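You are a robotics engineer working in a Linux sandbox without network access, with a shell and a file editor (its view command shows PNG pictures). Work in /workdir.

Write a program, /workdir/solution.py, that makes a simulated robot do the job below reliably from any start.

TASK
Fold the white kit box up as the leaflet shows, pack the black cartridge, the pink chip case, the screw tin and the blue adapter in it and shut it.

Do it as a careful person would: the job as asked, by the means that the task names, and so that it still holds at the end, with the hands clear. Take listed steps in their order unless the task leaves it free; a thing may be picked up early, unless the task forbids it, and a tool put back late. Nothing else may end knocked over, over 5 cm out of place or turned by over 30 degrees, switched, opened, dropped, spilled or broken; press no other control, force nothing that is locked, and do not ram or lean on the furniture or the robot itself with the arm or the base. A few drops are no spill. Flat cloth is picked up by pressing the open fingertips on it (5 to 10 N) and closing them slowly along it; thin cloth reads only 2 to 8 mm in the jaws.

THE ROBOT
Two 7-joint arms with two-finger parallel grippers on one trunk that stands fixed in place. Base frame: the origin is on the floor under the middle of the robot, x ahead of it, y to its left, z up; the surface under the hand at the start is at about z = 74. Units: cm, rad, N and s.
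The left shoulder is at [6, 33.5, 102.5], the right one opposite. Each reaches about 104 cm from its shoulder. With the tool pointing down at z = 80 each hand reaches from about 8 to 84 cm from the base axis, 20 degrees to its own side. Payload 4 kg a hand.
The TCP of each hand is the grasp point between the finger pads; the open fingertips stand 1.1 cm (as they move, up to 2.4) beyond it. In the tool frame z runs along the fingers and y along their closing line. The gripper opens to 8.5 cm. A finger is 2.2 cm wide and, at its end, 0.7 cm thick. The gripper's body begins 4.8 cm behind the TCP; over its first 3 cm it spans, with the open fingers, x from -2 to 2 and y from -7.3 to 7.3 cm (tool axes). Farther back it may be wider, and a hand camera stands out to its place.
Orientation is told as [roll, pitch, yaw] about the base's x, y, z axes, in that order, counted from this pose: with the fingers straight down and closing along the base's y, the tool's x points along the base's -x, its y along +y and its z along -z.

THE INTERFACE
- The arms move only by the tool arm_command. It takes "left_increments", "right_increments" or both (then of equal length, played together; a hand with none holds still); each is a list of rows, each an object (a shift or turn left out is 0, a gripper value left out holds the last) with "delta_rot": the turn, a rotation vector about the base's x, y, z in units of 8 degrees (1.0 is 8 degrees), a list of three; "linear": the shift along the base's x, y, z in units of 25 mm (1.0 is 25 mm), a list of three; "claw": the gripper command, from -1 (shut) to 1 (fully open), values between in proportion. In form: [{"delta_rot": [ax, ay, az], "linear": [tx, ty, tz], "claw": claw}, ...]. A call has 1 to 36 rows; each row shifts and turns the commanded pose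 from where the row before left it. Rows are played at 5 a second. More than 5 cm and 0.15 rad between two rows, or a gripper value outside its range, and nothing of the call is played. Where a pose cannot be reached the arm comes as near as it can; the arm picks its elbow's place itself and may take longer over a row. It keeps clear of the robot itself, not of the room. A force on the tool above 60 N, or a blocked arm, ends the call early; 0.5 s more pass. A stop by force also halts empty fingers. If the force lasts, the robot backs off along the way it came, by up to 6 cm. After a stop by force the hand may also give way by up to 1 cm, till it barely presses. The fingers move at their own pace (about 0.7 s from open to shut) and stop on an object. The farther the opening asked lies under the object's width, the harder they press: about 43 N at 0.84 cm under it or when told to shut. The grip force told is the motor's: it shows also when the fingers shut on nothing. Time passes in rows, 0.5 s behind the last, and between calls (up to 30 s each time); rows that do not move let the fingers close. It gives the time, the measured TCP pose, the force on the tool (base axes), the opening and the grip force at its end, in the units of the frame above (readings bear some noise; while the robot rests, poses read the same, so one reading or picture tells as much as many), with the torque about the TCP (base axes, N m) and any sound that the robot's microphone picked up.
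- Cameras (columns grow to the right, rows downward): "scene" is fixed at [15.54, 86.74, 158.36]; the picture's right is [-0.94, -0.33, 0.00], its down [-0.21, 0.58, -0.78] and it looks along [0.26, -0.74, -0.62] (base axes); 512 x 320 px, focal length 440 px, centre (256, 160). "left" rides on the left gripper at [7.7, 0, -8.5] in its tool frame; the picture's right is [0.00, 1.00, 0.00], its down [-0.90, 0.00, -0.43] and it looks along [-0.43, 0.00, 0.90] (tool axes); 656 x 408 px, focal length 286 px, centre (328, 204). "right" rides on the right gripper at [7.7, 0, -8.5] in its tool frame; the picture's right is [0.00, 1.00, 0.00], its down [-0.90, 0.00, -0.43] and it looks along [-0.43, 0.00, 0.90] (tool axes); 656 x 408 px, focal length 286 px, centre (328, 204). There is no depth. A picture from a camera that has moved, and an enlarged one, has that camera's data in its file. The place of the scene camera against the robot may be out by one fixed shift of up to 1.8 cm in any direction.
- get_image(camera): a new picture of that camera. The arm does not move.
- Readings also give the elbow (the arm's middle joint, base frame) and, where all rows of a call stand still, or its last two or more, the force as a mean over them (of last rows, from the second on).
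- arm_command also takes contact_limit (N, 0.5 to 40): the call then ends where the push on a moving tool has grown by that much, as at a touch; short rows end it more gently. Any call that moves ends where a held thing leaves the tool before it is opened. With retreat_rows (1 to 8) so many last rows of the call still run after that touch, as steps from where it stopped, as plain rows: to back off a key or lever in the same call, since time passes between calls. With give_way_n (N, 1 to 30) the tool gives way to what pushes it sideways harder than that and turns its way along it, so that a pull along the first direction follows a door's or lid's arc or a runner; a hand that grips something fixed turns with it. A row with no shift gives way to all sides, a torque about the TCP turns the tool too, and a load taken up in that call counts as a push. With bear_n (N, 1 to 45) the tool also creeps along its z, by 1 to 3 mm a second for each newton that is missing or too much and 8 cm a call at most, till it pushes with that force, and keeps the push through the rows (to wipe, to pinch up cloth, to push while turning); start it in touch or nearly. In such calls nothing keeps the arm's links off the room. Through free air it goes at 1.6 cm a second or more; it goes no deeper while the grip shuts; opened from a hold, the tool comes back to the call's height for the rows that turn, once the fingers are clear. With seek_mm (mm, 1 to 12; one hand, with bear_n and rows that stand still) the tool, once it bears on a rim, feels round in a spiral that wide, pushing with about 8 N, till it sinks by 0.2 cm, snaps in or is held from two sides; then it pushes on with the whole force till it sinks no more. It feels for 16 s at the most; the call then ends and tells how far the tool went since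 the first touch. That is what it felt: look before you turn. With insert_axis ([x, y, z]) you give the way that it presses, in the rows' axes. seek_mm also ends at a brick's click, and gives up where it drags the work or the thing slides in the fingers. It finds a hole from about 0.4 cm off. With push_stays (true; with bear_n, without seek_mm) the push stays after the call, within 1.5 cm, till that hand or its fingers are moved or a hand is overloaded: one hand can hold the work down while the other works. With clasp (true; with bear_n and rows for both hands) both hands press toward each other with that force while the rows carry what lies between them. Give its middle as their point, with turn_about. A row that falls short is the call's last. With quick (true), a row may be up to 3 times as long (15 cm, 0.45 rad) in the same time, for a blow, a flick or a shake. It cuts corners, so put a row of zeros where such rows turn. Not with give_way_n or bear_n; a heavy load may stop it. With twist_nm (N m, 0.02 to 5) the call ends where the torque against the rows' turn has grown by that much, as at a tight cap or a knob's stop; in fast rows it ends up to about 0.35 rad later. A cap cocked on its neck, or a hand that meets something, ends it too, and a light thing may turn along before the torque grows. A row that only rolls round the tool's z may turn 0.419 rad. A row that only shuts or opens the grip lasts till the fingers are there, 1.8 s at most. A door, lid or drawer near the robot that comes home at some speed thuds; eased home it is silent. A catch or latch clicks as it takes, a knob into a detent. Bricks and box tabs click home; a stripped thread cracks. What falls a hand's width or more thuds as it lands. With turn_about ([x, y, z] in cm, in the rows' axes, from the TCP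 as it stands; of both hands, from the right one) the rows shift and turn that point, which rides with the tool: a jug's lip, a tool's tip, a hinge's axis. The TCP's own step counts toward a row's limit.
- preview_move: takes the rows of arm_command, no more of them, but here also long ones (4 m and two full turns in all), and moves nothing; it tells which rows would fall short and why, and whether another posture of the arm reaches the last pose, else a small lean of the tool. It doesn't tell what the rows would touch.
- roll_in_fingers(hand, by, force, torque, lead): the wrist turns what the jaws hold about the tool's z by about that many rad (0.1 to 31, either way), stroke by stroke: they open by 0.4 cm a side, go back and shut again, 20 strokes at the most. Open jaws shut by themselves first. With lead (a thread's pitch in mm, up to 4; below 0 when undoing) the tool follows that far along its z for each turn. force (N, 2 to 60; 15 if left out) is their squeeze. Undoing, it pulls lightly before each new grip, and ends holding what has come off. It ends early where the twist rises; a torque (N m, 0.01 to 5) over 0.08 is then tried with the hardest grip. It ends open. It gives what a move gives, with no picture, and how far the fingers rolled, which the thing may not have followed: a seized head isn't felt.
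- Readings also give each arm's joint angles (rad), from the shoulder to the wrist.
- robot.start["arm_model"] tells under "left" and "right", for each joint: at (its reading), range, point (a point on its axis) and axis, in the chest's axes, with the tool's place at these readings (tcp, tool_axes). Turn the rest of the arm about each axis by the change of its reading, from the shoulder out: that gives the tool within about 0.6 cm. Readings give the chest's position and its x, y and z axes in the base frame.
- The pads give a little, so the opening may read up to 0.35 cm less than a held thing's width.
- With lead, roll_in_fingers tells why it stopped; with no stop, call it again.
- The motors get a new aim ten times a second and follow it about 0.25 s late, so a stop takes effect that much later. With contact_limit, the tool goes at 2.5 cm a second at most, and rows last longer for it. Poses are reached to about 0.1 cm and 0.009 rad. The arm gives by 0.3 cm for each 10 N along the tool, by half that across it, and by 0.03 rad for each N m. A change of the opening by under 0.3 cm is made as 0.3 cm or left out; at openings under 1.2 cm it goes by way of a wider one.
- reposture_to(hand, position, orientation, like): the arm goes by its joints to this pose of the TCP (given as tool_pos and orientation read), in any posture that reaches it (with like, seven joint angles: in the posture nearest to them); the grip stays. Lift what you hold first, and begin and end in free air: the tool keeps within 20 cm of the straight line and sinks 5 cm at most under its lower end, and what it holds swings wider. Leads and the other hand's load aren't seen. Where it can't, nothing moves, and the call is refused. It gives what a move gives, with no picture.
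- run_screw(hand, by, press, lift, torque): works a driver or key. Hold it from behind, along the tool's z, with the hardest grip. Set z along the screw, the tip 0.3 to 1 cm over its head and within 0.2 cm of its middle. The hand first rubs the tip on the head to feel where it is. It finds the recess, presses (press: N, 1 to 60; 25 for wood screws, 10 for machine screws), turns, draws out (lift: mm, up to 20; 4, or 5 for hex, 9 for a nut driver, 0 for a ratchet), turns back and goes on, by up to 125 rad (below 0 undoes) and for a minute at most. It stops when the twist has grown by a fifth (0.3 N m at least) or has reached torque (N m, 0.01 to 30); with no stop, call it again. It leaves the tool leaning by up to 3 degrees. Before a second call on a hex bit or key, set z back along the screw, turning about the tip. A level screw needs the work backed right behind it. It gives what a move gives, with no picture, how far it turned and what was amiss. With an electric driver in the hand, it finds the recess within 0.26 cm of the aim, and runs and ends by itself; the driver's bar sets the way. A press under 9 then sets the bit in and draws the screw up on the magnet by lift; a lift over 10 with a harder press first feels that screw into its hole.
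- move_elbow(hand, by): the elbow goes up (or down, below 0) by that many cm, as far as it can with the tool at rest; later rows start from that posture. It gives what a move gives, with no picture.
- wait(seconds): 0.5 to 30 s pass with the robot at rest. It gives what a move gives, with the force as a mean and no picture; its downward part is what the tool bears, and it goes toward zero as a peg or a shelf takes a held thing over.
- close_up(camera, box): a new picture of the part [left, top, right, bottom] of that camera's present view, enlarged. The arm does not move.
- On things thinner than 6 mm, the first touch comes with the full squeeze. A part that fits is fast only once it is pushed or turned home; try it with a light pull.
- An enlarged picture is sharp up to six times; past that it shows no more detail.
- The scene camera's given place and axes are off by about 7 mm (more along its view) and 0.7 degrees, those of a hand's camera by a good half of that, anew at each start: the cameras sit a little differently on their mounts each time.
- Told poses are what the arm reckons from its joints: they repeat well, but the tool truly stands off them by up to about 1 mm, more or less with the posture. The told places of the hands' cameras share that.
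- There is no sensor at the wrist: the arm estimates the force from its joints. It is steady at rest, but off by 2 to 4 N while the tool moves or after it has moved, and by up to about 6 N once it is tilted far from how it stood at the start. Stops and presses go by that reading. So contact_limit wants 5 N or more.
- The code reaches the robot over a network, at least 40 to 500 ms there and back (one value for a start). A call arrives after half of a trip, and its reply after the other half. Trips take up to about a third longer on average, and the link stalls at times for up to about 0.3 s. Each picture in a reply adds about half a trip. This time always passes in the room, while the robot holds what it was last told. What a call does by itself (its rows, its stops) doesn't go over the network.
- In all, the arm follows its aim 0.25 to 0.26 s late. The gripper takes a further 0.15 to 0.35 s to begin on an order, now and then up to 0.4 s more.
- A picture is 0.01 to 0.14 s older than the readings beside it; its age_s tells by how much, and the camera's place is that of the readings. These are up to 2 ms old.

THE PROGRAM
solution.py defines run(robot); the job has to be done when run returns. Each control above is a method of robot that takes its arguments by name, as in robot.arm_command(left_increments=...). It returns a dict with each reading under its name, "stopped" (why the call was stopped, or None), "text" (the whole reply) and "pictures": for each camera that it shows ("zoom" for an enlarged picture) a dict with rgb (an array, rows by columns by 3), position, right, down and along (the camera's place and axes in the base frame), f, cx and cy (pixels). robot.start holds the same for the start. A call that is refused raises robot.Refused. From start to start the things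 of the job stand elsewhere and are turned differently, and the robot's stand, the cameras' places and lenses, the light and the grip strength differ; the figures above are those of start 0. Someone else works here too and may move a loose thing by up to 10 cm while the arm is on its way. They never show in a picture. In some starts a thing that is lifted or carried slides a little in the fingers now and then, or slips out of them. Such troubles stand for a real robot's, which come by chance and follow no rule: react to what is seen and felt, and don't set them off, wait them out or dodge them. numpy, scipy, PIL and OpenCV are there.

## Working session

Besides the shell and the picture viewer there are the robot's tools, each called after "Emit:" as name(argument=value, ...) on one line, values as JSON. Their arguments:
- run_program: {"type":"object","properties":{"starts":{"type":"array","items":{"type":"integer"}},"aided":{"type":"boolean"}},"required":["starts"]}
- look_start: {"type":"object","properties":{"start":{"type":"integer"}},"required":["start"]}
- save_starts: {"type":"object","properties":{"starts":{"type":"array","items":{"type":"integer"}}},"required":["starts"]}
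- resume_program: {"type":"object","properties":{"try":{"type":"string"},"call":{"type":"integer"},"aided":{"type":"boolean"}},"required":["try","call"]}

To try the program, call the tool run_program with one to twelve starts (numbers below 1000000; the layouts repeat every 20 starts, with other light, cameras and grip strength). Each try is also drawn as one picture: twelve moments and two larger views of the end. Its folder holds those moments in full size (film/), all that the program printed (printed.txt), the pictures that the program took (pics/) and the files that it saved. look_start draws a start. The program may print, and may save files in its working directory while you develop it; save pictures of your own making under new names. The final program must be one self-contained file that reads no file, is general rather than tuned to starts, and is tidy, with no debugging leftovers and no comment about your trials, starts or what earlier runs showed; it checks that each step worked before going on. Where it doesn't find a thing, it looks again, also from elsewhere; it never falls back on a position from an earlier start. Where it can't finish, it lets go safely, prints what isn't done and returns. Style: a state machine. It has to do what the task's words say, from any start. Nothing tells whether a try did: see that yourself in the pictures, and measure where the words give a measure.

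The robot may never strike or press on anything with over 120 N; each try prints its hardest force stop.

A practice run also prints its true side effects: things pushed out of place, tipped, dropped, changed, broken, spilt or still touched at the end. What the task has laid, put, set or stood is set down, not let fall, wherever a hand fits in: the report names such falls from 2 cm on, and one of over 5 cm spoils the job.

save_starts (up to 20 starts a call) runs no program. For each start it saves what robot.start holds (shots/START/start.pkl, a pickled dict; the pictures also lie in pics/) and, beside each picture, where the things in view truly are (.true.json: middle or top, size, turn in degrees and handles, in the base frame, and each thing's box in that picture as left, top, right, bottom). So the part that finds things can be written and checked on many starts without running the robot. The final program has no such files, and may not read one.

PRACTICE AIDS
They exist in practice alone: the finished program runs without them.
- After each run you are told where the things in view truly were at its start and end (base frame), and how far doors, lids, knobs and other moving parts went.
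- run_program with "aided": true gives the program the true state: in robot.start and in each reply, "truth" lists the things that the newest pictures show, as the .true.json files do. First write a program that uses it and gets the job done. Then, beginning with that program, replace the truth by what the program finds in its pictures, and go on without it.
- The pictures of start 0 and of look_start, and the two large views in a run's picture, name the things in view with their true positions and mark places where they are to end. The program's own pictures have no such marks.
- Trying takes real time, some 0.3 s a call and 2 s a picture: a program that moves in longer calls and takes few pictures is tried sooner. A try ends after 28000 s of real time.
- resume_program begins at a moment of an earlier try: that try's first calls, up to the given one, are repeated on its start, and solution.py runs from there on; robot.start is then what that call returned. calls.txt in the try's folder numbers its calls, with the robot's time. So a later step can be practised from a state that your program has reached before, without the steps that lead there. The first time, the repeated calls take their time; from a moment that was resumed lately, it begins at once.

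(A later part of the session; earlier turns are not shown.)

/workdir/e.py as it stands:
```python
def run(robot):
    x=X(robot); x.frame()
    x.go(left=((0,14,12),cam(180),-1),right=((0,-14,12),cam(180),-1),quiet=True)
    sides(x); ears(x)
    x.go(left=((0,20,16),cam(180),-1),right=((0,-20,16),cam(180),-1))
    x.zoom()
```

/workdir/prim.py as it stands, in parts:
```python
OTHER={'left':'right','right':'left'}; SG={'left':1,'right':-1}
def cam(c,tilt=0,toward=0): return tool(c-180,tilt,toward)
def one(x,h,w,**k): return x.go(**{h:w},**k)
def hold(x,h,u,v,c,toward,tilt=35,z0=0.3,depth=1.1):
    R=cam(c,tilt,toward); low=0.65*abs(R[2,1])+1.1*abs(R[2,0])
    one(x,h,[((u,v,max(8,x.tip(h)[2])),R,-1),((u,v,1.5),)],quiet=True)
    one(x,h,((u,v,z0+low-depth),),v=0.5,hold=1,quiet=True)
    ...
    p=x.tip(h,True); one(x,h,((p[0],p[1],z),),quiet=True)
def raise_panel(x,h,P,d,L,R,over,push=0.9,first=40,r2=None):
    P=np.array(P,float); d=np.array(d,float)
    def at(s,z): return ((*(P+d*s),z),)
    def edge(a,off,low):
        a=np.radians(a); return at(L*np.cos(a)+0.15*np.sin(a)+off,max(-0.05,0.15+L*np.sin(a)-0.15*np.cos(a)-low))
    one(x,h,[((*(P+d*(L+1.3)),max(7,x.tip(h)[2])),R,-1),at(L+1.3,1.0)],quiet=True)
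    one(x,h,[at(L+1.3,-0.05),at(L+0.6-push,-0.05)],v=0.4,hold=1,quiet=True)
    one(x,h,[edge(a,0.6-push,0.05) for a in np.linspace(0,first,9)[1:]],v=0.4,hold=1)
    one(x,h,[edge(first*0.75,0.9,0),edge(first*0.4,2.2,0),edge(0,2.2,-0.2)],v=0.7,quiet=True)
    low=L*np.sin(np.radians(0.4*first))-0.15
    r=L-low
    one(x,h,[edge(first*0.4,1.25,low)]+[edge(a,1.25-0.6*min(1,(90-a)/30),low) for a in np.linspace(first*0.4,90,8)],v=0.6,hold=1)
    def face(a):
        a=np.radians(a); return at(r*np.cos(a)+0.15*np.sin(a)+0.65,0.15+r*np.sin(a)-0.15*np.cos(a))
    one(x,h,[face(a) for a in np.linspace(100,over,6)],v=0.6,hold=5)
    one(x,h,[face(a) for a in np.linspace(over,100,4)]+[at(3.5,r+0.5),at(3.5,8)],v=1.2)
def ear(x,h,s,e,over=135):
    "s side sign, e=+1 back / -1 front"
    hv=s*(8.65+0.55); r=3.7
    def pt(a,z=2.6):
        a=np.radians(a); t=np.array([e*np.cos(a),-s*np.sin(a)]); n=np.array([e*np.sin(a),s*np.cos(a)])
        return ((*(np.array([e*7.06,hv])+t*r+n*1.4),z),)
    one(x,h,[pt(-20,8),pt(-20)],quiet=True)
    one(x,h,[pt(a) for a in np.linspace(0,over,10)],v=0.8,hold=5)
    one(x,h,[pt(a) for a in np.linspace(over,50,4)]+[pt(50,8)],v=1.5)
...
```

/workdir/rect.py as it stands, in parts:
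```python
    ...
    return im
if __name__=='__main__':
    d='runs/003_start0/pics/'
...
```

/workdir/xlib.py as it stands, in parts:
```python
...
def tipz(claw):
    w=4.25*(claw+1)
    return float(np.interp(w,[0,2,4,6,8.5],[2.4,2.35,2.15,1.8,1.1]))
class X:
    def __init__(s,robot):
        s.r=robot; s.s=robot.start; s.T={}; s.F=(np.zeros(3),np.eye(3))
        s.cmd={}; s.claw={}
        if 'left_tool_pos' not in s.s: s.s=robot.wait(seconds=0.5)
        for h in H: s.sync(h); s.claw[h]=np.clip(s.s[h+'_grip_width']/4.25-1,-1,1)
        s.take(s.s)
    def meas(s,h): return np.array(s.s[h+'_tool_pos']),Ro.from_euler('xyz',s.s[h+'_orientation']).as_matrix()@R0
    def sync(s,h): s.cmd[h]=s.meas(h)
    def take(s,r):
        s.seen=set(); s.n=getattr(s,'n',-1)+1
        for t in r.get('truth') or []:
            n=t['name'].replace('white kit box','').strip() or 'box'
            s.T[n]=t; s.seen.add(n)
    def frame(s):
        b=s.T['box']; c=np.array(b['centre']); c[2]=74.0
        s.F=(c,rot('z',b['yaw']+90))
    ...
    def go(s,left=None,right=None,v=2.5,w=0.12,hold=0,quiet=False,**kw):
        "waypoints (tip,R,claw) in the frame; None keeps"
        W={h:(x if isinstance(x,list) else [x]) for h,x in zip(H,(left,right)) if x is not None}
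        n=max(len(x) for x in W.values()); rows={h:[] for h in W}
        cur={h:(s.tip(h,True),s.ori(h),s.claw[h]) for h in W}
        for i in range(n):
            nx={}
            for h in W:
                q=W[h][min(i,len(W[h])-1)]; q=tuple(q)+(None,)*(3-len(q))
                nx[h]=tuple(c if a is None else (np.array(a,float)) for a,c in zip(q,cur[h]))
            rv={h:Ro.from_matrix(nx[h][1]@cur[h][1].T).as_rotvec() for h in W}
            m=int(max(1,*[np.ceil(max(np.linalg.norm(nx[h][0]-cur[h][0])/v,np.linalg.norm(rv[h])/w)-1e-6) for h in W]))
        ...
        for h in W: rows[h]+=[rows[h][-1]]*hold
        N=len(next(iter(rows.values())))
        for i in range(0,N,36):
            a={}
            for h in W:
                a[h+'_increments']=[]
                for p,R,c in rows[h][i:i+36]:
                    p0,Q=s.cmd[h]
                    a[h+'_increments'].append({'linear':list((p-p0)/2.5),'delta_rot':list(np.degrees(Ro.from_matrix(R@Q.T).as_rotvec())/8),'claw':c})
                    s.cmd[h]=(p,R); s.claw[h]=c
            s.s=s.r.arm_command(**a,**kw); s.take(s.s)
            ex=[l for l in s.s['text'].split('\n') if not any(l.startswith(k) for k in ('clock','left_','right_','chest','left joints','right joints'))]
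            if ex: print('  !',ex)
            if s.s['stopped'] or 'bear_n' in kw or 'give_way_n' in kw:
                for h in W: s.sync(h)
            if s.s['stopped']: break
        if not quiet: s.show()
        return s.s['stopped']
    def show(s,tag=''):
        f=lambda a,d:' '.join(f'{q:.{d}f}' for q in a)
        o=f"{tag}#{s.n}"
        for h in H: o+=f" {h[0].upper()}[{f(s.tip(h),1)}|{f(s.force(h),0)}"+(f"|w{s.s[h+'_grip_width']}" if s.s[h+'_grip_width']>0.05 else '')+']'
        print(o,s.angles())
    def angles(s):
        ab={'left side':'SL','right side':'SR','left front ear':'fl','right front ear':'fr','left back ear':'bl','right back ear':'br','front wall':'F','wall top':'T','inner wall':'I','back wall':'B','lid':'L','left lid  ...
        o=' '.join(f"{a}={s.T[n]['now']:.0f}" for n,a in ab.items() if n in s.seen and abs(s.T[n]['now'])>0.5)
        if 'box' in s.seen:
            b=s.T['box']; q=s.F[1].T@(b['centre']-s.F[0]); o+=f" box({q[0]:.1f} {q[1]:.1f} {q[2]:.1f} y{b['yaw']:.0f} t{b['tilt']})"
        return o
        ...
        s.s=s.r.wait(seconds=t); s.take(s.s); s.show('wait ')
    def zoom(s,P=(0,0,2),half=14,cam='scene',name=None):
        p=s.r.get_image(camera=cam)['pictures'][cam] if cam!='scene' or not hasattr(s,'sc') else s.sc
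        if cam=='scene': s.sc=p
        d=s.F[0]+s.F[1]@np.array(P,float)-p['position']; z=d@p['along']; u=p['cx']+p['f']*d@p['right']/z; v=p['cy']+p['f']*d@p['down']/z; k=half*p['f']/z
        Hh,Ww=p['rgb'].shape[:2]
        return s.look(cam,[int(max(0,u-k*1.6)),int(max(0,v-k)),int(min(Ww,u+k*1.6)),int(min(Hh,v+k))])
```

```bash
cd /workdir
cat > lsim.py <<'EOF'
"""My own rough model of the blank and two floating grippers, built from measurements."""
import mujoco, numpy as np, sys, cv2, copy
from scipy.spatial.transform import Rotation as Ro
from scipy.spatial import ConvexHull
R0=np.diag([-1.,1,-1])
def mir(P): return [(u,-v) for u,v in P]
def sym(P): return P+mir(P)[::-1]
# name: parent, hinge point, axis, outlines (flat coords), crease length
PAN={'box':(None,(0,0),None,[sym([(7.41,8.65),(-6.45,8.65)]),sym([(-6.45,2.95),(-7.41,2.95)]),[(-6.45,6.7),(-6.45,8.65),(-7.41,8.65),(-7.41,6.7)],[(-6.45,-6.7),(-6.45,-8.65),(-7.41,-8.65),(-7.41,-6.7)],sym([(-6.98,8.65),(-7.41,8.65)])],0),
 'front wall':('box',(-7.41,0),(0,1),[sym([(-7.41,8.65),(-8.0,8.9),(-11.85,8.9)])],17.3),
 'wall top':('front wall',(-11.71,0),(0,1),[sym([(-11.71,8.45),(-12.4,8.45)])],16.9),
 'inner wall':('wall top',(-12.4,0),(0,1),[sym([(-12.4,8.45),(-16.55,8.2)]),[(-16.5,3.05),(-16.85,3.2),(-16.85,6.4),(-16.5,6.55)],mir([(-16.5,3.05),(-16.85,3.2),(-16.85,6.4),(-16.5,6.55)])],16.9),
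 'back wall':('box',(7.41,0),(0,-1),[sym([(7.41,8.72),(11.85,8.72)])],17.3),
 'lid':('back wall',(11.7,0),(0,-1),[sym([(11.7,8.33),(25.6,8.33)])],16.6),
 'lid flap':('lid',(25.51,0),(0,-1),[sym([(25.51,7.8),(28.95,6.6)])],15.6)}
for n,s in (('left',1),('right',-1)):
    m=(lambda P:P) if s>0 else mir
    PAN[n+' side']=('box',(0,8.65*s),(s,0),[m([(-7.2,8.65),(7.2,8.65),(7.2,13.0),(-7.2,13.0)])],14.4)
    PAN[n+' front ear']=(n+' side',(-7.06,10.85*s),(0,1),[m([(-7.06,9.0),(-12.7,9.0),(-12.7,11.85),(-10.7,12.85),(-7.06,12.85)])],3.85)
    PAN[n+' back ear']=(n+' side',(7.06,10.85*s),(0,-1),[m([(7.06,9.0),(12.15,9.0),(12.15,11.85),(10.15,12.85),(7.06,12.85)])],3.85)
    PAN[n+' lid wing']=('lid',(18.6,8.22*s),(s,0),[m([(12.35,8.22),(12.5,8.95),(13.1,9.75),(14.0,10.5),(16.3,11.72),(23.55,11.72),(24.95,8.22)])],12.6)
def f(a): return ' '.join(f'{x:.6f}' for x in np.ravel(a))
def circ(y,z,r,n=8): return [(y+r*np.cos(a),z+r*np.sin(a)) for a in np.arange(n)*2*np.pi/n]
def prism(P,w): return [(x,y,z) for y,z in P for x in (-w,w)]
def cyl(r,z0,z1): return [(x,y,z) for x,y in circ(0,0,r,12) for z in (z0,z1)]
def cube(lo,hi): return [(x,y,z) for x in (lo[0],hi[0]) for y in (lo[1],hi[1]) for z in (lo[2],hi[2])]
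ITEMS={'black cartridge':(4.6,5.8,1.8),'pink chip case':(3.8,5.6,2.0),'screw tin':(4.4,4.4,2.1),'blue adapter':(3.4,5.4,1.7)}
class Refused(Exception): pass
class Sim:
    Refused=Refused
    def __init__(s,box=(43,0,0),items=None,mu=0.45,my=0.011,keep=0.56,err=(0,0,0)):
        s.mesh={}; s.my=my; s.keep=keep; s.err=np.array(err,float)
        def geom(name,V,kind):
            s.mesh[name]=np.array(V,float)/100
            return f'<geom name="{name}" type="mesh" mesh="{name}" class="{kind}"/>'
        def panel(n):
            par,h,ax,out,L=PAN[n]; h=np.array(h,float)
            g=''.join(geom(f'{n}|{i}',[(u-h[0],v-h[1],z) for u,v in P for z in (-.15,.15)],'card') for i,P in enumerate(out))
            k=''.join(panel(c) for c in PAN if PAN[c][0]==n)
            if par is None: return f'<body name="{n}" pos="{box[0]/100} {box[1]/100} .7415" euler="0 0 {np.radians(box[2])}"><joint type="free" damping="1e-4" armature="2e-5"/>{g}{k}</body>'
            return f'<body name="{n}" pos="{f((h-PAN[par][1])/100)} 0"><joint name="{n}" axis="{ax[0]} {ax[1]} 0" damping="{L*1.5e-4}" armature="2e-5"/>{g}{k}</body>'
        W=panel('box'); eq=''; act=''; exc=''
        for h,p in (('left',(52,15,101)),('right',(49,-23,103))):
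            g=geom(h+' palm',prism([(1.5,-4.8),(-1.5,-4.8),(4,-7.8),(-4,-7.8)],1.4)+cyl(3.75,-9.6,-14),h)+geom(h+' wrist',cyl(4.3,-14,-34),h)+geom(h+' plug',cube((-5.3,-1.6,-12),(-3,1.6,-8.3)),h)+geom(h+' camera',cube((6.3,-1.6,-11.8),(10.2,1.6,-7.9)),h)+geom(h+' vision',cube((3,-4.6,-17.5),(8.3,4.6,-13.5)),h)
            for sg,t in ((1,'a'),(-1,'b')):
                M=lambda P:[(sg*y,z) for y,z in P]; n=h+t; J=lambda q,d:f'<joint name="{n}{q}" axis="{sg*d} 0 0" armature="1e-3" damping=".02"/>'
                g+=f'<body pos="0 {sg*.0132} -.0775">{J("0",1)}'+geom(n+' link',prism(M(circ(0,0,.6)+circ(1.9,2.2,.6)),1.9)+prism(M(circ(3.7,4.4,.6)),1.4),h)
                g+=f'<body pos="0 {sg*.037} .044">{J("1",-1)}'+geom(n+' back',prism(M([(-.1,3.85),(.35,3.85),(.5,3.4)]+circ(0,0,.55)+circ(1.8,-.65,.5)),.72),h)+geom(n+' pad',prism(M([(-.76,.7),(-.12,.7),(-.12,4.45),(-.76,4.45)]),1.1),h+'pad')+'</body></body>'
                g+=f'<body pos="0 {sg*.0306} -.0835">{J("2",1)}'+geom(n+' driver',prism(M(circ(0,0,.8)+circ(3.15,-.37,.5)+circ(2.5,1,.5)),.55),h)+f'<body pos="0 {sg*.0315} -.0037">{J("3",-1)}'+geom(n+' coupler',prism(M(circ(0,0,.55)+circ(.6,4.75,.55)),1.35),h)+'</body></body>'
                for q,c in (('1',1),('2',.93),('3',.2)): eq+=f'<joint joint1="{n}{q}" joint2="{n}0" polycoef="0 {c} 0 0 0"/>'
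            eq+=f'<joint joint1="{h}b0" joint2="{h}a0"/>'; act+=f'<position joint="{h}a0" kp="100" kv="2" forcerange="-4.5 4.5"/>'
            W+=f'<body name="{h}" pos="{f(np.array(p)/100)}" quat="0 0 1 0"><freejoint name="{h}"/><inertial pos="0 0 0" mass="2" diaginertia=".02 .02 .02"/>{g}</body>'
        for n,(u,v,a) in (items or {}).items():
            d=np.array(ITEMS[n])/2
            W+=f'<body name="{n}" pos="{u/100} {v/100} {.7401+d[2]/100}" euler="0 0 {np.radians(a)}"><freejoint/>'+geom(n,cyl(d[0],-d[2],d[2]) if 'tin' in n else cube(-d,d),'item')+'</body>'
        xml=f'''<mujoco><compiler angle="radian"/><option timestep=".002" integrator="implicitfast" cone="elliptic" impratio="10"/><default><geom solref=".005 1" solimp=".99 .999 .0005" friction="{mu}"/><equality solref=".005 1" solimp=".99 .999 .001"/>
        <default class="card"><geom density="150" contype="1" conaffinity="7"/></default><default class="item"><geom density="700" contype="1" conaffinity="7"/></default>
        <default class="left"><geom density="10" contype="2" conaffinity="5" friction=".6"/><default class="leftpad"><geom friction=".75"/></default></default><default class="right"><geom density="10" contype="4" conaffinity="3" friction=".6"/><default class="rightpad"><geom friction=".75"/></default></default></default>
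        <asset>{''.join(f'<mesh name="{n}" vertex="{f(V)}"/>' for n,V in s.mesh.items())}</asset><worldbody><geom name="table" type="plane" size="2 2 1" pos="0 0 .74" contype="1" conaffinity="7"/>{W}</worldbody><equality>{eq}</equality><actuator>{act}</actuator></mujoco>'''
        s.m=m=mujoco.MjModel.from_xml_string(xml); s.d=d=mujoco.MjData(m); mujoco.mj_forward(m,d)
        s.hn=[n for n in PAN if PAN[n][0]]; s.ji=np.array([m.joint(n).id for n in s.hn]); s.qi=m.jnt_qposadr[s.ji]; s.L=np.array([PAN[n][4] for n in s.hn])
        s.set=np.zeros(len(s.hn)); s.mx=np.zeros(len(s.hn)); s.t=0
        s.cmd={h:[d.body(h).xpos.copy()*100,R0.copy(),1.] for h in ('left','right')}; s.aim=copy.deepcopy(s.cmd); s.F={h:np.zeros(6) for h in s.cmd}; s.touch={}
        s.crease(); s.start=s.reply()
    def crease(s):
        q=np.degrees(s.d.qpos[s.qi]); s.mx=np.maximum(s.mx,abs(q)); g=lambda a:np.maximum(.3*a,s.keep*(a-11))
        s.set=np.maximum(s.set,np.where(q>0,g(abs(q)),-1e9)); dl=np.maximum(4,s.mx-g(s.mx)); s.set=np.minimum(s.set,q+np.maximum(dl*.6,3))
        s.m.jnt_stiffness[s.ji]=s.my*s.L/np.radians(dl); s.m.qpos_spring[s.qi]=np.radians(s.set)
    def step(s,T,to=None):
        n=int(round(T/.01)); a0=copy.deepcopy(s.aim); to=to or s.aim; m,d=s.m,s.d
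        rv={h:Ro.from_matrix(to[h][1]@a0[h][1].T).as_rotvec() for h in a0}
        for k in range(1,n+1):
            s.crease()
            for i,h in enumerate(a0):
                t=k/n; p=a0[h][0]+(to[h][0]-a0[h][0])*t; R=Ro.from_rotvec(rv[h]*t).as_matrix()@a0[h][1]; c=a0[h][2]+(to[h][2]-a0[h][2])*t
                s.aim[h]=[p,R,c]; b=d.body(h); Q=b.xmat.reshape(3,3); j=m.jnt_dofadr[m.joint(h).id]
                e=(p+s.err)/100-b.xpos; F=e*np.array([1400,1400,2400]); Tq=30*Ro.from_matrix(R@Q.T).as_rotvec(); s.F[h]=-np.r_[F,Tq]
                d.xfrc_applied[b.id]=np.r_[F+[0,0,9.81*m.body_subtreemass[b.id]]-80*(d.qvel[j:j+3]-(to[h][0]-a0[h][0])/100/T),Tq-1.2*(Q@d.qvel[j+3:j+6]-rv[h]/T)]
                d.ctrl[i]=np.arctan2(3.7,4.4)-np.arcsin((4.26*(c+1)/2-.56)/5.75)
            mujoco.mj_step(m,d,5)
            if k%5==0:
                w=np.zeros(6)
                for i in range(d.ncon):
                    a,b=sorted(m.geom(g).name.split('|')[0] for g in d.contact[i].geom)
                    if 'table' in (a,b) and not ('pad' in a or 'camera' in a or 'coupler' in a or 'vision' in a): continue
                    mujoco.mj_contactForce(m,d,i,w)
                    if w[0]>.2: s.touch[a+'/'+b]=max(s.touch.get(a+'/'+b,0),w[0])
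        s.t+=T
    def reply(s,stop=None):
        r={'stopped':stop,'text':'','clock':s.t,'pictures':{}}; d=s.d
        for h in s.cmd:
            b=d.body(h); r[h+'_tool_pos']=list(b.xpos*100-s.err); r[h+'_orientation']=list(Ro.from_matrix(b.xmat.reshape(3,3)@R0).as_euler('xyz')); r[h+'_force']=list(s.F[h][:3]); r[h+'_torque']=list(s.F[h][3:])
            r[h+'_grip_width']=round(max(0,2*(.56+5.75*np.sin(np.arctan2(3.7,4.4)-d.joint(h+'a0').qpos[0]))),2)
        T=[{'name':'white kit box '+n,'now':float(np.degrees(d.qpos[q]))} for n,q in zip(s.hn,s.qi)]
        for n in ['box']+[n for n in ITEMS if n in s.mesh]:
            b=d.body(n); R=b.xmat.reshape(3,3); T.append({'name':'white kit box' if n=='box' else n,'centre':list(b.xpos*100),'yaw':np.degrees(np.arctan2(R[1,0],R[0,0]))-90*(n=='box'),'tilt':int(np.degrees(np.arccos(min(1,R[2,2]))))})
        r['truth']=T; return r
    def arm_command(s,left_increments=None,right_increments=None,contact_limit=None,**k):
        rows={h:r for h,r in (('left',left_increments),('right',right_increments)) if r}; stop=None; F0=copy.deepcopy(s.F)
        for i in range(len(next(iter(rows.values())))):
            for h,r in rows.items():
                r=r[i]; c=s.cmd[h]; s.cmd[h]=[c[0]+2.5*np.array(r.get('linear',[0,0,0])),Ro.from_rotvec(np.radians(8)*np.array(r.get('delta_rot',[0,0,0]),float)).as_matrix()@c[1],r.get('claw',c[2])]
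            s.step(.2,copy.deepcopy(s.cmd))
            if any(np.linalg.norm(s.F[h][:3])>60 or (contact_limit and np.linalg.norm((s.F[h]-F0[h])[:3])>contact_limit) for h in rows):
                stop='force'
                for h in rows: s.cmd[h][0]=s.d.body(h).xpos*100-s.err; s.aim[h][0]=s.cmd[h][0].copy()
                break
        s.step(.3); return s.reply(stop)
    def wait(s,seconds): s.step(min(seconds,2)); return s.reply()
    def contacts(s):
        t=s.touch; s.touch={}; return ' '.join(f'{k}:{v:.0f}' for k,v in t.items()).replace('left','L').replace('right','R')
    def draw(s,az,el,c=None,k=13,size=(440,360)):
        c=s.d.body('box').xpos*100+[0,0,5] if c is None else np.array(c); az,el=np.radians([az,el])
        e=np.array([np.cos(az)*np.cos(el),np.sin(az)*np.cos(el),np.sin(el)]); r=np.array([-np.sin(az),np.cos(az),0]); u=np.cross(e,r)
        im=np.full((size[1],size[0],3),(120,160,200),'u1'); Z=np.full(im.shape[:2],-1e9); yy,xx=np.mgrid[:size[1],:size[0]]
        for gi,(n,V) in enumerate(s.mesh.items()):
            b=s.d.body(s.m.geom(n).bodyid[0]); P=(V@b.xmat.reshape(3,3).T+b.xpos)*100-c; Q=np.c_[size[0]/2+k*P@r,size[1]/2-k*P@u,P@e]; Hh=ConvexHull(P)
            col=np.array((255,255,255)) if '|' in n else np.array((90,200,90)) if n in ITEMS else np.array((150,90,60) if n[0]=='l' else (70,70,160))
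            if '|' in n: col=col-np.array([(hash(n.split('|')[0])>>q)%50 for q in (0,8,16)])
            for t,q in zip(Hh.simplices,Hh.equations):
                if q[:3]@e<1e-3: continue
                M=np.zeros(Z.shape,'u1'); cv2.fillConvexPoly(M,np.round(Q[t,:2]*16).astype('i4'),1,shift=4); I=np.nonzero(M)
                z=-(q[3]+(q[:3]@r)*(xx[I]-size[0]/2)/k-(q[:3]@u)*(yy[I]-size[1]/2)/k)/(q[:3]@e); z=np.clip(z,Q[t,2].min(),Q[t,2].max()); ok=z>Z[I]; I=(I[0][ok],I[1][ok]); Z[I]=z[ok]; im[I]=col*(.68+.3*q[:3]@[.35,.45,.8])
        return im
if __name__=='__main__':
    import solution
    r=Sim(); solution.run(r)
    if getattr(r,'shots',None):
        S=r.shots; S+=[S[0]*0]*(-len(S)%3); cv2.imwrite('v/a.png',np.vstack([np.hstack(S[i:i+3]) for i in range(0,len(S),3)]))
EOF
python3 - <<'EOF'
s=open('/workdir/xlib.py').read()
s=s.replace("    return float(np.interp(w,[0,2,4,6,8.5],[2.4,2.35,2.15,1.8,1.1]))","    return float(np.sqrt(5.75**2-(w/2-0.56)**2)-3.32)")
s=s.replace("        print(o,s.angles())\n","        print(o,s.angles())\n        if hasattr(s.r,'contacts'): print('      c:',s.r.contacts())\n")
s=s.replace("    def zoom(s,P=(0,0,2),half=14,cam='scene',name=None):\n","    def zoom(s,P=(0,0,2),half=14,cam='scene',az=(-140,25)):\n        if hasattr(s.r,'draw'): s.r.shots=getattr(s.r,'shots',[])+[s.r.draw(*az,c=s.F[0]+s.F[1]@(np.array(P)+[0,0,3.]))]; return\n")
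open('/workdir/xlib.py','w').write(s)
EOF
./mk e.py; time python3 lsim.py
```

```text
  ! ['']
  ! ['']
  ! ['']
  ! ['']
  ! ['']
  ! ['']
#6 L[0.0 1.1 0.6|0 1 25] R[0.0 -12.5 2.9|0 -10 4] SR=41 box(0.0 0.1 0.1 y-90 t0)
      c: box/La pad:14 Ra pad/table:1 Rb pad/table:1 R side/Ra pad:7
  ! ['']
  ! ['']
#8 L[0.0 1.1 0.6|0 1 25] R[-0.0 -10.3 3.4|-0 -4 -0] SR=86 box(0.0 0.1 0.1 y-90 t0)
      c: box/La pad:13 R side/Ra pad:4 R side/Ra back:5
  ! ['']
#9 L[0.0 1.1 0.6|0 1 25] R[-0.0 -7.1 2.5|-0 -4 3] SR=134 box(0.0 0.1 0.1 y-90 t0)
      c: box/La pad:13 R side/Ra back:2 R side/Ra pad:3 box/R front ear:2 box/R back ear:2 front wall/R front ear:1 back wall/R back ear:1
  ! ['']
#10 L[0.0 1.1 0.6|0 1 25] R[-0.0 -12.2 8.0|-0 -0 -0] SR=69 box(0.0 0.1 0.1 y-90 t0)
      c: box/La pad:13 R side/Ra pad:3 R side/Ra back:2
  ! ['']
  ! ['']
  ! ['']
  ! ['']
  ! ['']
  ! ['']
#16 L[-0.0 12.6 3.0|-0 11 5] R[0.0 -1.3 0.6|0 -4 26] SL=44 SR=58 box(0.0 0.1 0.1 y-90 t0)
      c: box/La pad:3 R side/Rb coupler:2 box/Rb pad:15 La pad/table:5 Lb pad/table:4 L side/Lb pad:15
  ! ['']
  ! ['']
#18 L[-0.0 10.3 3.4|-0 4 -0] R[0.0 -1.2 0.6|0 -3 26] SL=89 SR=58 box(0.0 0.1 0.1 y-90 t0)
      c: box/Rb pad:15 L side/Lb pad:10 R side/Rb coupler:1 L side/Lb back:11
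  ! ['']
#19 L[-0.0 7.2 2.5|-0 5 4] R[0.0 -1.2 0.6|0 -3 26] SL=135 SR=58 box(0.0 0.1 0.1 y-90 t0)
      c: box/Rb pad:12 L side/Lb back:4 R side/Rb coupler:1 L side/Lb pad:6 box/L front ear:4 box/L back ear:4 front wall/L front ear:3 back wall/L back ear:3
  ! ['']
#20 L[0.0 12.2 8.0|0 0 -0] R[0.0 -1.2 0.6|0 -2 26] SL=69 SR=59 box(0.0 0.1 0.1 y-90 t0)
      c: box/L front ear:3 box/L back ear:3 box/Rb pad:12 front wall/L front ear:2 back wall/L back ear:2 L side/Lb pad:6 R side/Rb coupler:1 L side/Lb back:3
  ! ['']
  ! ['']
  ! ['']
  ! ['']
  ! ['']
  ! ['']
#26 L[-7.2 7.0 3.0|-25 20 10] R[1.0 -2.7 0.9|14 -10 34] SL=114 SR=69 fl=24 bl=-2 F=-10 T=4 I=4 B=2 box(1.3 -1.2 0.4 y-91 t2)
      c: box/Rb pad:37 R side/Rb coupler:0 L front ear/Lb back:31 L front ear/wall top:30 front wall/L front ear:2 back wall/L back ear:20 L front ear/Lb pad:8
  ! ['']
#27 L[-10.5 7.3 8.0|0 -0 -0] R[0.5 -2.6 0.6|7 -9 26] SL=69 SR=69 fl=9 T=1 I=1 box(0.9 -1.3 0.1 y-90 t0)
      c: box/Rb pad:44 L front ear/wall top:32 back wall/L back ear:8 L front ear/Lb back:30 front wall/L front ear:0 inner wall/L front ear:2 L front ear/Lb pad:1
  ! ['']
  ! ['']
#29 L[5.6 5.9 2.7|2 4 3] R[-0.7 -2.4 0.6|-9 -6 26] SL=130 SR=69 T=1 I=1 box(-0.7 -1.8 0.1 y-87 t0)
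      c: box/Rb pad:45 L back ear/Lb back:19 inner wall/L front ear:15 L back ear/lid:21 back wall/L back ear:5 L front ear/wall top:7 L side/Lb pad:64 L back ear/Lb pad:45 L side/Lb back:122
  ! ['']
#30 L[10.5 7.3 8.0|-0 -0 -0] R[-0.4 -2.4 0.6|-6 -5 26] SL=69 SR=69 fl=9 bl=7 T=1 I=1 L=1 box(-0.5 -1.9 0.1 y-88 t0)
      c: box/Rb pad:27 inner wall/L front ear:2 L back ear/lid:8 L back ear/Lb pad:6 back wall/L back ear:6 L side/Lb pad:6 box/L front ear:2 box/L back ear:2 L back ear/Lb back:5
  ! ['']
  ! ['']
  ! ['']
  ! ['']
  ! ['']
  ! ['']
#36 L[-0.0 2.0 0.6|-0 0 26] R[-5.4 -5.6 2.6|0 -0 -0] SL=59 SR=69 fl=9 bl=7 T=1 I=1 L=1 box(-0.4 -1.8 0.1 y-88 t0)
      c: L side/La coupler:1 box/La pad:16 R front ear/Rb pad:44 inner wall/R front ear:3 R front ear/wall top:1 box/R front ear:2 box/R back ear:3 front wall/R front ear:2 back wall/R back ear:2
  ! ['']
#37 L[-0.0 2.0 0.6|-0 0 26] R[-10.5 -7.3 8.0|-0 -0 -0] SL=59 SR=69 fl=9 bl=7 T=1 I=1 L=1 box(-0.4 -1.8 0.1 y-88 t0)
      c: box/La pad:13 L side/La coupler:1
  ! ['']
  ! ['']
#39 L[0.0 2.0 0.6|0 0 26] R[5.4 -5.6 2.6|-0 -0 -0] SL=59 SR=71 fl=9 bl=7 br=2 T=1 I=1 L=1 box(-0.4 -1.8 0.1 y-88 t0)
      c: box/La pad:14 L side/La coupler:1 R back ear/Ra pad:38 R back ear/Rb pad:35 back wall/R back ear:22 lid/R back ear:30 inner wall/R front ear:0 box/R front ear:24 box/R back ear:26 front wall/R front ear:9
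  ! ['']
#40 L[0.0 2.0 0.6|0 0 26] R[10.5 -7.3 8.0|0 -0 -0] SL=59 SR=71 fl=9 bl=7 br=2 T=1 I=1 L=1 box(-0.4 -1.8 0.1 y-88 t0)
      c: box/La pad:13 L side/La coupler:1
  ! ['']
  ! ['']
#42 L[-0.0 20.0 16.0|-0 -0 -0] R[0.0 -20.0 16.0|0 0 -0] SL=69 SR=71 fl=9 bl=7 br=2 T=1 I=1 L=1 box(-0.4 -1.6 0.2 y-88 t0)
      c: box/La pad:1 L side/La coupler:0
real	0m19.922s
user	0m19.260s
sys	0m0.200s
```

```bash
cd /workdir; python3 - <<'EOF'
s=open('xlib.py').read()
s=s.replace("if not any(l.startswith(k) for k in","if l and not any(l.startswith(k) for k in")
s=s.replace("        if hasattr(s.r,'contacts'): print('      c:',s.r.contacts())\n","        c=s.r.contacts() if hasattr(s.r,'contacts') else ''\n        if c: print('      c:',c)\n")
open('xlib.py','w').write(s)
s=open('lsim.py').read()
s=s.replace("for k,v in t.items()).replace","for k,v in t.items() if v>(25 if any(q in k for q in (' pad','a back','b back')) else 4 if not any(q in k for q in ('coupler','link','palm','camera','plug','vision','wrist','driver')) else 0)).replace")
s=s.replace("    r=Sim(); solution.run(r)\n","""    r=Sim(**eval('dict('+(sys.argv[1] if len(sys.argv)>1 else '')+')')); solution.run(r)\n""")
s=s.replace("    def wait(s,seconds)","""    def save(s,n):
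        import pickle; pickle.dump((s.d.qpos.copy(),s.set,s.mx,s.cmd,s.aim),open(f'/tmp/{n}.pk','wb'))
    def load(s,n):
        import pickle; s.d.qpos[:],s.set,s.mx,s.cmd,s.aim=pickle.load(open(f'/tmp/{n}.pk','rb')); mujoco.mj_forward(s.m,s.d); s.step(.1); s.start=s.reply()
    def wait(s,seconds)""")
open('lsim.py','w').write(s)
s=open('prim.py').read()
a=s.index("def ear(")
s=s[:a]+'''def ear(x,h,s,e,over=138):
    "s side sign, e=+1 back / -1 front"
    hv=s*(8.65+0.8); r=3.6
    def pt(a,z=2.9):
        a=np.radians(a); t=np.array([e*np.cos(a),-s*np.sin(a)]); n=np.array([e*np.sin(a),s*np.cos(a)])
        return ((*(np.array([e*7.06,hv])+t*r+n*1.4),z),)
    one(x,h,[pt(-35,8),pt(-35)],quiet=True)
    one(x,h,[pt(a) for a in np.linspace(0,over,10)],v=0.8,hold=5)
    one(x,h,[pt(a) for a in np.linspace(over,50,4)]+[pt(50,8)],v=1.5,quiet=True)
INW={'left':270,'right':90}
def sides(x):
    for h in ('right','left'):
        s=SG[h]; o=OTHER[h]
        one(x,o,((0,-s*12,12),cam(INW[o])),quiet=True)
        hold(x,o,0,-s*1.5,INW[o],-s*90,32)
        raise_panel(x,h,(0,s*8.65),(0,s),4.35,cam(180),142)
        for e in (-1,1): ear(x,h,s,e)
        x.go(**{o:[((0,-s*1.5,7),),((0,-s*12,12),cam(180))],h:((0,s*12,12),cam(180))})
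'''
open('prim.py','w').write(s)
EOF
cat > e.py <<'EOF'
def run(robot):
    x=X(robot); x.frame()
    x.go(left=((0,14,12),cam(180),-1),right=((0,-14,12),cam(180),-1),quiet=True)
    sides(x)
    if hasattr(robot,'save'): robot.save('ears')
    x.zoom()
EOF
./mk e.py; time python3 lsim.py
```

```text
#7 L[-0.0 1.6 0.9|-0 1 27] R[0.0 -12.5 2.9|0 -10 4] SR=41 box(0.0 0.1 0.1 y-90 t0)
#9 L[0.0 1.6 0.9|0 1 27] R[-0.0 -10.3 3.4|-0 -4 -0] SR=86 box(0.0 0.1 0.1 y-90 t0)
#10 L[0.0 1.6 0.9|0 1 27] R[-0.0 -7.1 2.5|-0 -4 5] SR=135 box(0.0 0.1 0.1 y-90 t0)
      c: box/R back ear:4
#11 L[0.0 1.6 0.9|0 1 27] R[-0.0 -12.2 8.0|-0 -0 -0] SR=69 box(0.0 0.1 0.1 y-90 t0)
#13 L[0.9 2.2 1.2|13 9 34] R[-7.2 -7.3 3.3|-26 -18 10] SR=113 fr=25 bl=2 br=-2 F=-10 T=4 I=4 B=2 box(1.2 0.9 0.5 y-89 t2)
      c: box/La pad:37 R front ear/Ra back:32 R front ear/wall top:30 back wall/R back ear:20
#16 L[-0.7 1.7 0.9|-9 3 27] R[6.6 -6.3 3.1|18 -4 6] SR=124 fr=1 bl=1 br=1 T=1 I=1 box(-0.9 1.6 0.1 y-94 t0)
      c: box/La pad:49 R front ear/wall top:35 back wall/R back ear:11 R front ear/Ra back:26 box/Lb pad:36 inner wall/R front ear:15 lid/R back ear:26
#18 L[0.0 12.0 12.0|0 -0 -0] R[-0.0 -12.0 12.0|-0 -0 -0] SR=69 fr=9 bl=1 br=4 T=1 I=1 L=1 box(-0.6 1.6 0.2 y-93 t0)
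      c: box/La pad:33 box/Lb pad:36 back wall/R back ear:7 lid/R back ear:18 R back ear/Ra back:33
#24 L[0.0 11.8 2.8|0 0 -0] R[-0.0 -1.5 0.9|-0 -0 27] SR=69 fr=9 bl=1 br=4 T=1 I=1 L=1 box(-0.6 1.6 0.1 y-93 t0)
#26 L[0.0 10.1 3.5|0 0 -0] R[-0.0 -1.5 0.9|-0 -0 27] SR=69 fr=9 bl=1 br=4 T=1 I=1 L=1 box(-0.6 1.6 0.1 y-93 t0)
#27 L[0.0 6.8 2.3|0 -0 0] R[-0.0 -1.5 0.9|-0 -0 27] SR=69 fr=9 bl=1 br=4 T=1 I=1 L=1 box(-0.6 1.6 0.1 y-93 t0)
#28 L[0.0 12.2 8.0|0 0 -0] R[-0.0 -1.5 0.9|-0 -0 27] SR=69 fr=9 bl=1 br=4 T=1 I=1 L=1 box(-0.6 1.6 0.1 y-93 t0)
#30 L[-5.3 6.0 2.9|0 0 0] R[-0.0 -1.5 0.9|-0 -0 27] SR=69 fr=9 bl=1 br=4 T=1 I=1 L=1 box(-0.6 1.6 0.1 y-93 t0)
#33 L[5.3 6.0 2.9|-0 0 0] R[0.0 -1.5 0.9|0 -0 27] SR=69 fr=9 bl=1 br=4 T=1 I=1 L=1 box(-0.6 1.6 0.1 y-93 t0)
#35 L[-0.0 12.0 12.0|-0 0 -0] R[0.0 -12.0 12.0|0 0 -0] SR=69 fr=9 bl=1 br=4 T=1 I=1 L=1 box(-0.6 1.6 0.2 y-93 t0)
real	0m14.729s
user	0m14.671s
sys	0m0.119s
```

```bash
cd /workdir; python3 - <<'EOF'
s=open('prim.py').read()
a=s.index("def ear("); b=s.index("INW=")
s=s[:a]+'''def ear(x,h,s,e,over=140,sig=75):
    "s side sign, e=+1 back / -1 front"
    sg=np.radians(sig); A=np.array([0,s*np.cos(sg),np.sin(sg)]); N=np.array([0,s*np.sin(sg),-np.cos(sg)]); U=np.array([e,0,0.])
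    def pt(a,up=0):
        lean=np.interp(a,[10,90],[32,8]); r=np.interp(a,[60,130],[4.3,3.7])
        a=np.radians(a); t=U*np.cos(a)-N*np.sin(a); m=N*np.cos(a)+U*np.sin(a)
        return (np.array([e*7.06,s*8.65,0.15])+A*1.3+t*r+m*1.25+[0,0,up],cam(180,lean,s*90))
    def lifted(a):
        p,R=pt(a); return (p-R[:,2]*6,R)
    one(x,h,[lifted(-25),pt(-25,0.6)],quiet=True)
    one(x,h,[pt(a) for a in np.linspace(0,45,4)],v=0.8)
    one(x,h,[pt(a) for a in np.linspace(60,over,7)],v=0.8,hold=5)
    one(x,h,[pt(a) for a in np.linspace(over,50,4)]+[lifted(50)],v=1.5,quiet=True)
'''+s[b:]
open('prim.py','w').write(s)
EOF
./mk e.py; time python3 lsim.py
```

```text
#7 L[-0.0 1.6 0.9|-0 1 27] R[0.0 -12.5 2.9|0 -10 4] SR=41 box(0.0 0.1 0.1 y-90 t0)
#9 L[0.0 1.6 0.9|0 1 27] R[-0.0 -10.3 3.4|-0 -4 -0] SR=86 box(0.0 0.1 0.1 y-90 t0)
#10 L[0.0 1.6 0.9|0 1 27] R[-0.0 -7.1 2.5|-0 -4 5] SR=135 box(0.0 0.1 0.1 y-90 t0)
      c: box/R back ear:4
#11 L[0.0 1.6 0.9|0 1 27] R[-0.0 -12.2 8.0|-0 -0 -0] SR=69 box(0.0 0.1 0.1 y-90 t0)
#13 L[0.0 1.6 0.9|0 1 27] R[-11.0 -7.0 2.0|-1 -1 0] SR=83 fr=45 box(0.0 0.1 0.1 y-90 t0)
#14 L[0.0 1.5 0.9|0 1 27] R[-5.1 -5.7 2.3|-1 0 1] SR=64 fr=141 box(0.0 0.1 0.1 y-90 t0)
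#17 L[0.0 1.5 0.9|0 1 27] R[11.0 -7.0 2.0|1 -1 0] SR=82 fr=73 br=44 box(0.0 0.1 0.1 y-90 t0)
#18 L[0.0 1.5 0.9|0 1 27] R[5.1 -5.7 2.3|1 0 1] SR=63 fr=73 br=140 box(0.0 0.1 0.1 y-90 t0)
#20 L[0.0 12.0 12.0|0 -0 -0] R[-0.0 -12.0 12.0|-0 -0 -0] SR=70 fr=73 br=73 box(0.0 0.1 0.1 y-90 t0)
#26 L[0.0 12.6 3.0|0 11 4] R[-0.0 -1.6 0.9|-0 -1 27] SL=41 SR=70 fr=73 br=73 box(0.0 -0.0 0.1 y-90 t0)
#28 L[0.0 10.3 3.5|0 4 1] R[-0.0 -1.6 0.9|-0 -1 27] SL=86 SR=70 fr=73 br=73 box(0.0 -0.0 0.1 y-90 t0)
#29 L[0.0 7.1 2.5|0 4 5] R[-0.0 -1.6 0.9|-0 -1 27] SL=135 SR=70 fr=73 bl=-1 br=73 box(0.0 -0.0 0.1 y-90 t0)
      c: box/L front ear:5 box/L back ear:5
#30 L[0.0 12.2 8.0|0 0 -0] R[-0.0 -1.6 0.9|-0 -1 27] SL=70 SR=70 fr=73 br=73 box(0.0 -0.0 0.1 y-90 t0)
#32 L[-11.0 7.0 2.0|-1 1 0] R[-0.0 -1.6 0.9|-0 -1 27] SL=83 SR=70 fl=45 fr=73 br=73 box(0.0 -0.0 0.1 y-90 t0)
#33 L[-5.1 5.7 2.3|-1 -0 1] R[0.0 -1.6 0.9|0 -1 27] SL=64 SR=70 fl=141 fr=73 br=73 box(0.0 -0.0 0.1 y-90 t0)
#36 L[11.0 7.0 2.0|1 1 0] R[0.0 -1.6 0.9|0 -1 27] SL=82 SR=70 fl=73 fr=73 bl=45 br=73 box(0.0 -0.0 0.1 y-90 t0)
#37 L[5.1 5.7 2.3|1 -0 1] R[-0.0 -1.5 0.9|-0 -1 27] SL=65 SR=70 fl=73 fr=73 bl=141 br=73 box(0.0 -0.0 0.1 y-90 t0)
#39 L[-0.0 12.0 12.0|-0 0 -0] R[0.0 -12.0 12.0|0 0 -0] SL=70 SR=70 fl=73 fr=73 bl=73 br=73 box(0.0 -0.0 0.1 y-90 t0)
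real	0m22.663s
user	0m22.460s
sys	0m0.076s
```

```bash
cd /workdir; cat >> prim.py <<'EOF'
def front(x,h='right',first=30,L=9.25):
    o=OTHER[h]; R=cam(180); hw=1.1
    one(x,o,((0,SG[o]*12,12),cam(INW[o])),quiet=True)
    hold(x,o,3.5,0,INW[o],0,35)
    def edge(a,off,low):
        a=np.radians(a); return ((-7.41-(L*np.cos(a)+0.15*np.sin(a)+hw+off),0,max(-0.05,0.15+L*np.sin(a)-0.15*np.cos(a)-low)),)
    one(x,h,[((-7.41-L-2,-10,10),R,-1),((-7.41-L-2,0,8),),edge(0,0.8,-1)],quiet=True)
    one(x,h,[edge(0,0.8,1),edge(0,-0.6,1)],v=0.4,hold=1,quiet=True)
    one(x,h,[edge(a,-0.6,0.05) for a in np.linspace(0,first,9)[1:]],v=0.5,hold=1)
    one(x,h,[edge(first*0.75,0.3,0),edge(first*0.3,1,0),edge(0,1,-0.2)],v=0.7)
    low=1.3
    one(x,h,[edge(first*0.3,0,low)]+[edge(a,-0.2,low) for a in np.linspace(first*0.3,90,10)],v=0.8,hold=1)
    x.zoom()
    def roll(psi,extra=0):
        r=np.interp(psi,[0,80,100,180],[3.0,3.4,1.9,2.9]); p=np.radians(psi)
        I=np.array([-7.41,4.45])+0.69*np.array([np.sin(p/2),np.cos(p/2)])
        q=I+r*np.array([np.sin(p),np.cos(p)])+(0.15-extra)*np.array([-np.cos(p),np.sin(p)])
        return ((q[0]+np.interp(psi,[80,100],[-hw,hw]),0,q[1]),)
    for a,b in ((0,45),(45,90),(90,120),(120,150),(150,180)):
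        one(x,h,[roll(p,0.3) for p in np.arange(a+7.5,b+1,7.5)],v=0.6,hold=1)
    x.zoom()
    one(x,h,[roll(180,1.0)],v=0.3,hold=1)
    one(x,h,[roll(180,-1.5),((-4,0,10),)],v=1)
    x.zoom()
EOF
cat > e.py <<'EOF'
def run(robot):
    if hasattr(robot,'save'): robot.load('ears')
    x=X(robot); x.frame()
    front(x)
    if hasattr(robot,'save'): robot.save('front')
EOF
./mk e.py; time python3 lsim.py
```

```text
#6 L[3.5 0.0 0.6|1 0 25] R[-16.4 -0.0 4.6|-6 -0 1] SL=70 SR=70 fl=73 fr=73 bl=73 br=73 F=27 T=3 I=3 box(0.0 -0.0 0.1 y-90 t0)
#7 L[3.5 0.0 0.6|1 0 25] R[-18.8 -0.0 0.2|0 -0 0] SL=70 SR=70 fl=73 fr=73 bl=73 br=73 F=9 T=1 I=1 box(0.0 0.0 0.1 y-90 t0)
#8 L[3.5 0.0 0.6|1 0 25] R[-8.6 -0.0 8.1|-2 -0 0] SL=68 SR=68 fl=88 fr=88 bl=73 br=73 F=88 T=3 I=2 box(0.0 0.0 0.1 y-90 t0)
#9 L[3.5 0.0 0.6|1 0 25] R[-6.1 -0.0 7.5|-3 -0 5] SL=68 SR=68 fl=105 fr=105 bl=73 br=73 F=94 T=29 I=5 box(0.0 0.0 0.1 y-90 t0)
      c: front wall/L side:6 front wall/R side:6
#10 L[3.5 0.0 0.6|1 0 25] R[-4.8 -0.0 5.5|-7 -0 16] SL=77 SR=77 fl=127 fr=127 bl=73 br=73 F=93 T=63 I=13 box(0.0 0.0 0.1 y-90 t0)
      c: front wall/L side:19 front wall/R side:19 inner wall/L front ear:15 inner wall/R front ear:14
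#11 L[3.5 0.0 0.6|1 0 25] R[-4.7 -0.0 5.2|-11 -0 38] SL=79 SR=79 fl=130 fr=130 bl=73 br=73 F=92 T=60 I=23 box(0.0 0.0 0.1 y-90 t0)
      c: front wall/L side:32 front wall/R side:31 inner wall/L front ear:30 inner wall/R front ear:30
#12 L[3.5 0.0 0.6|1 0 25] R[-4.9 -0.0 5.3|-1 0 7] SL=79 SR=79 fl=126 fr=126 bl=73 br=73 F=91 T=58 I=25 box(0.1 0.0 0.1 y-90 t0)
      c: front wall/L side:30 front wall/R side:30 inner wall/L front ear:45 inner wall/R front ear:45
#13 L[3.5 0.0 0.6|1 0 25] R[-4.9 -0.0 5.3|-1 0 7] SL=80 SR=80 fl=125 fr=125 bl=73 br=73 F=90 T=58 I=26 box(0.1 0.0 0.1 y-90 t0)
      c: inner wall/L front ear:42 inner wall/R front ear:42 front wall/L side:23 front wall/R side:23
#14 L[3.5 0.0 0.6|1 0 25] R[-5.8 -0.0 4.8|-1 0 5] SL=88 SR=88 fl=88 fr=88 bl=73 br=73 F=77 T=78 I=25 box(0.0 0.0 0.1 y-90 t0)
      c: inner wall/L front ear:26 inner wall/R front ear:23
#15 L[3.6 0.0 0.6|2 0 25] R[-4.0 -0.0 9.8|0 -0 -0] SL=70 SR=70 fl=73 fr=73 bl=73 br=73 F=46 T=44 I=31 box(-0.2 0.0 0.1 y-90 t0)
      c: inner wall/L front ear:21 inner wall/R front ear:21
real	0m7.837s
user	0m7.527s
sys	0m0.152s
```

View /workdir/v/a.png

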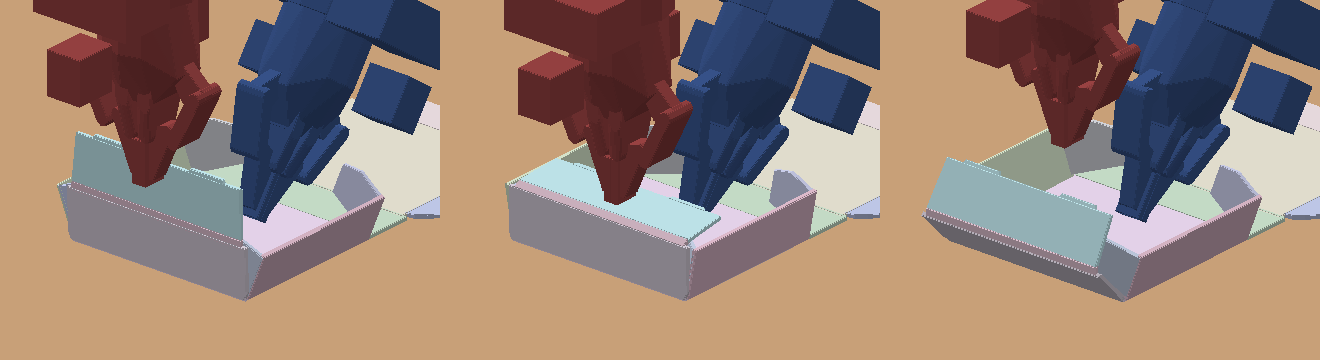

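```bash
cd /workdir
python3 - <<'EOF'
s=open('prim.py').read()
s=s.replace("""    one(x,h,[face(a) for a in np.linspace(100,over,6)],v=0.6,hold=5)
    one(x,h,[face(a) for a in np.linspace(over,100,4)]+[at(3.5,r+0.5),at(3.5,8)],v=1.2)
""","""    for t in times:
        one(x,h,[face(a) for a in np.linspace(100,over,6)],v=0.6,hold=1,quiet=bool(t))
        if t: x.wait(t)
        one(x,h,[face(a) for a in np.linspace(over,100,4)]+[at(3.5,r+0.5)],v=1.2)
    one(x,h,[at(3.5,8)],quiet=True)
""").replace("first=40,r2=None)","first=40,times=(0,))")
s=s.replace("4.35,cam(180),142)","4.35,cam(180),146,times=(0,5,30) if h=='right' else (0,0,0,0))")
s=s.replace("    one(x,h,[pt(a) for a in np.linspace(0,45,4)],v=0.8)\n","    one(x,h,[pt(a) for a in np.linspace(0,45,4)],v=0.8,quiet=s>0)\n")
s=s.replace("for a in np.linspace(0,first,9)[1:]],v=0.4,hold=1)","for a in np.linspace(0,first,9)[1:]],v=0.4,hold=1,quiet=True)").replace("np.linspace(first*0.4,90,8)],v=0.6,hold=1)","np.linspace(first*0.4,90,8)],v=0.6,hold=1,quiet=True)")
open('prim.py','w').write(s)
s=open('xlib.py').read()
s=s.replace("        for h in H: o+=f\" {h[0].upper()}","        for h in getattr(s,'act',H): o+=f\" {h[0].upper()}").replace("        n=max(len(x) for x in W.values());","        s.act=list(W); n=max(len(x) for x in W.values());")
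open('xlib.py','w').write(s)
EOF
cat > e.py <<'EOF'
def run(robot):
    x=X(robot); x.frame()
    x.go(left=((0,14,12),cam(180),-1),right=((0,-14,12),cam(180),-1),quiet=True)
    sides(x); front(x)
EOF
./mk e.py
```

```text
(no output)
```

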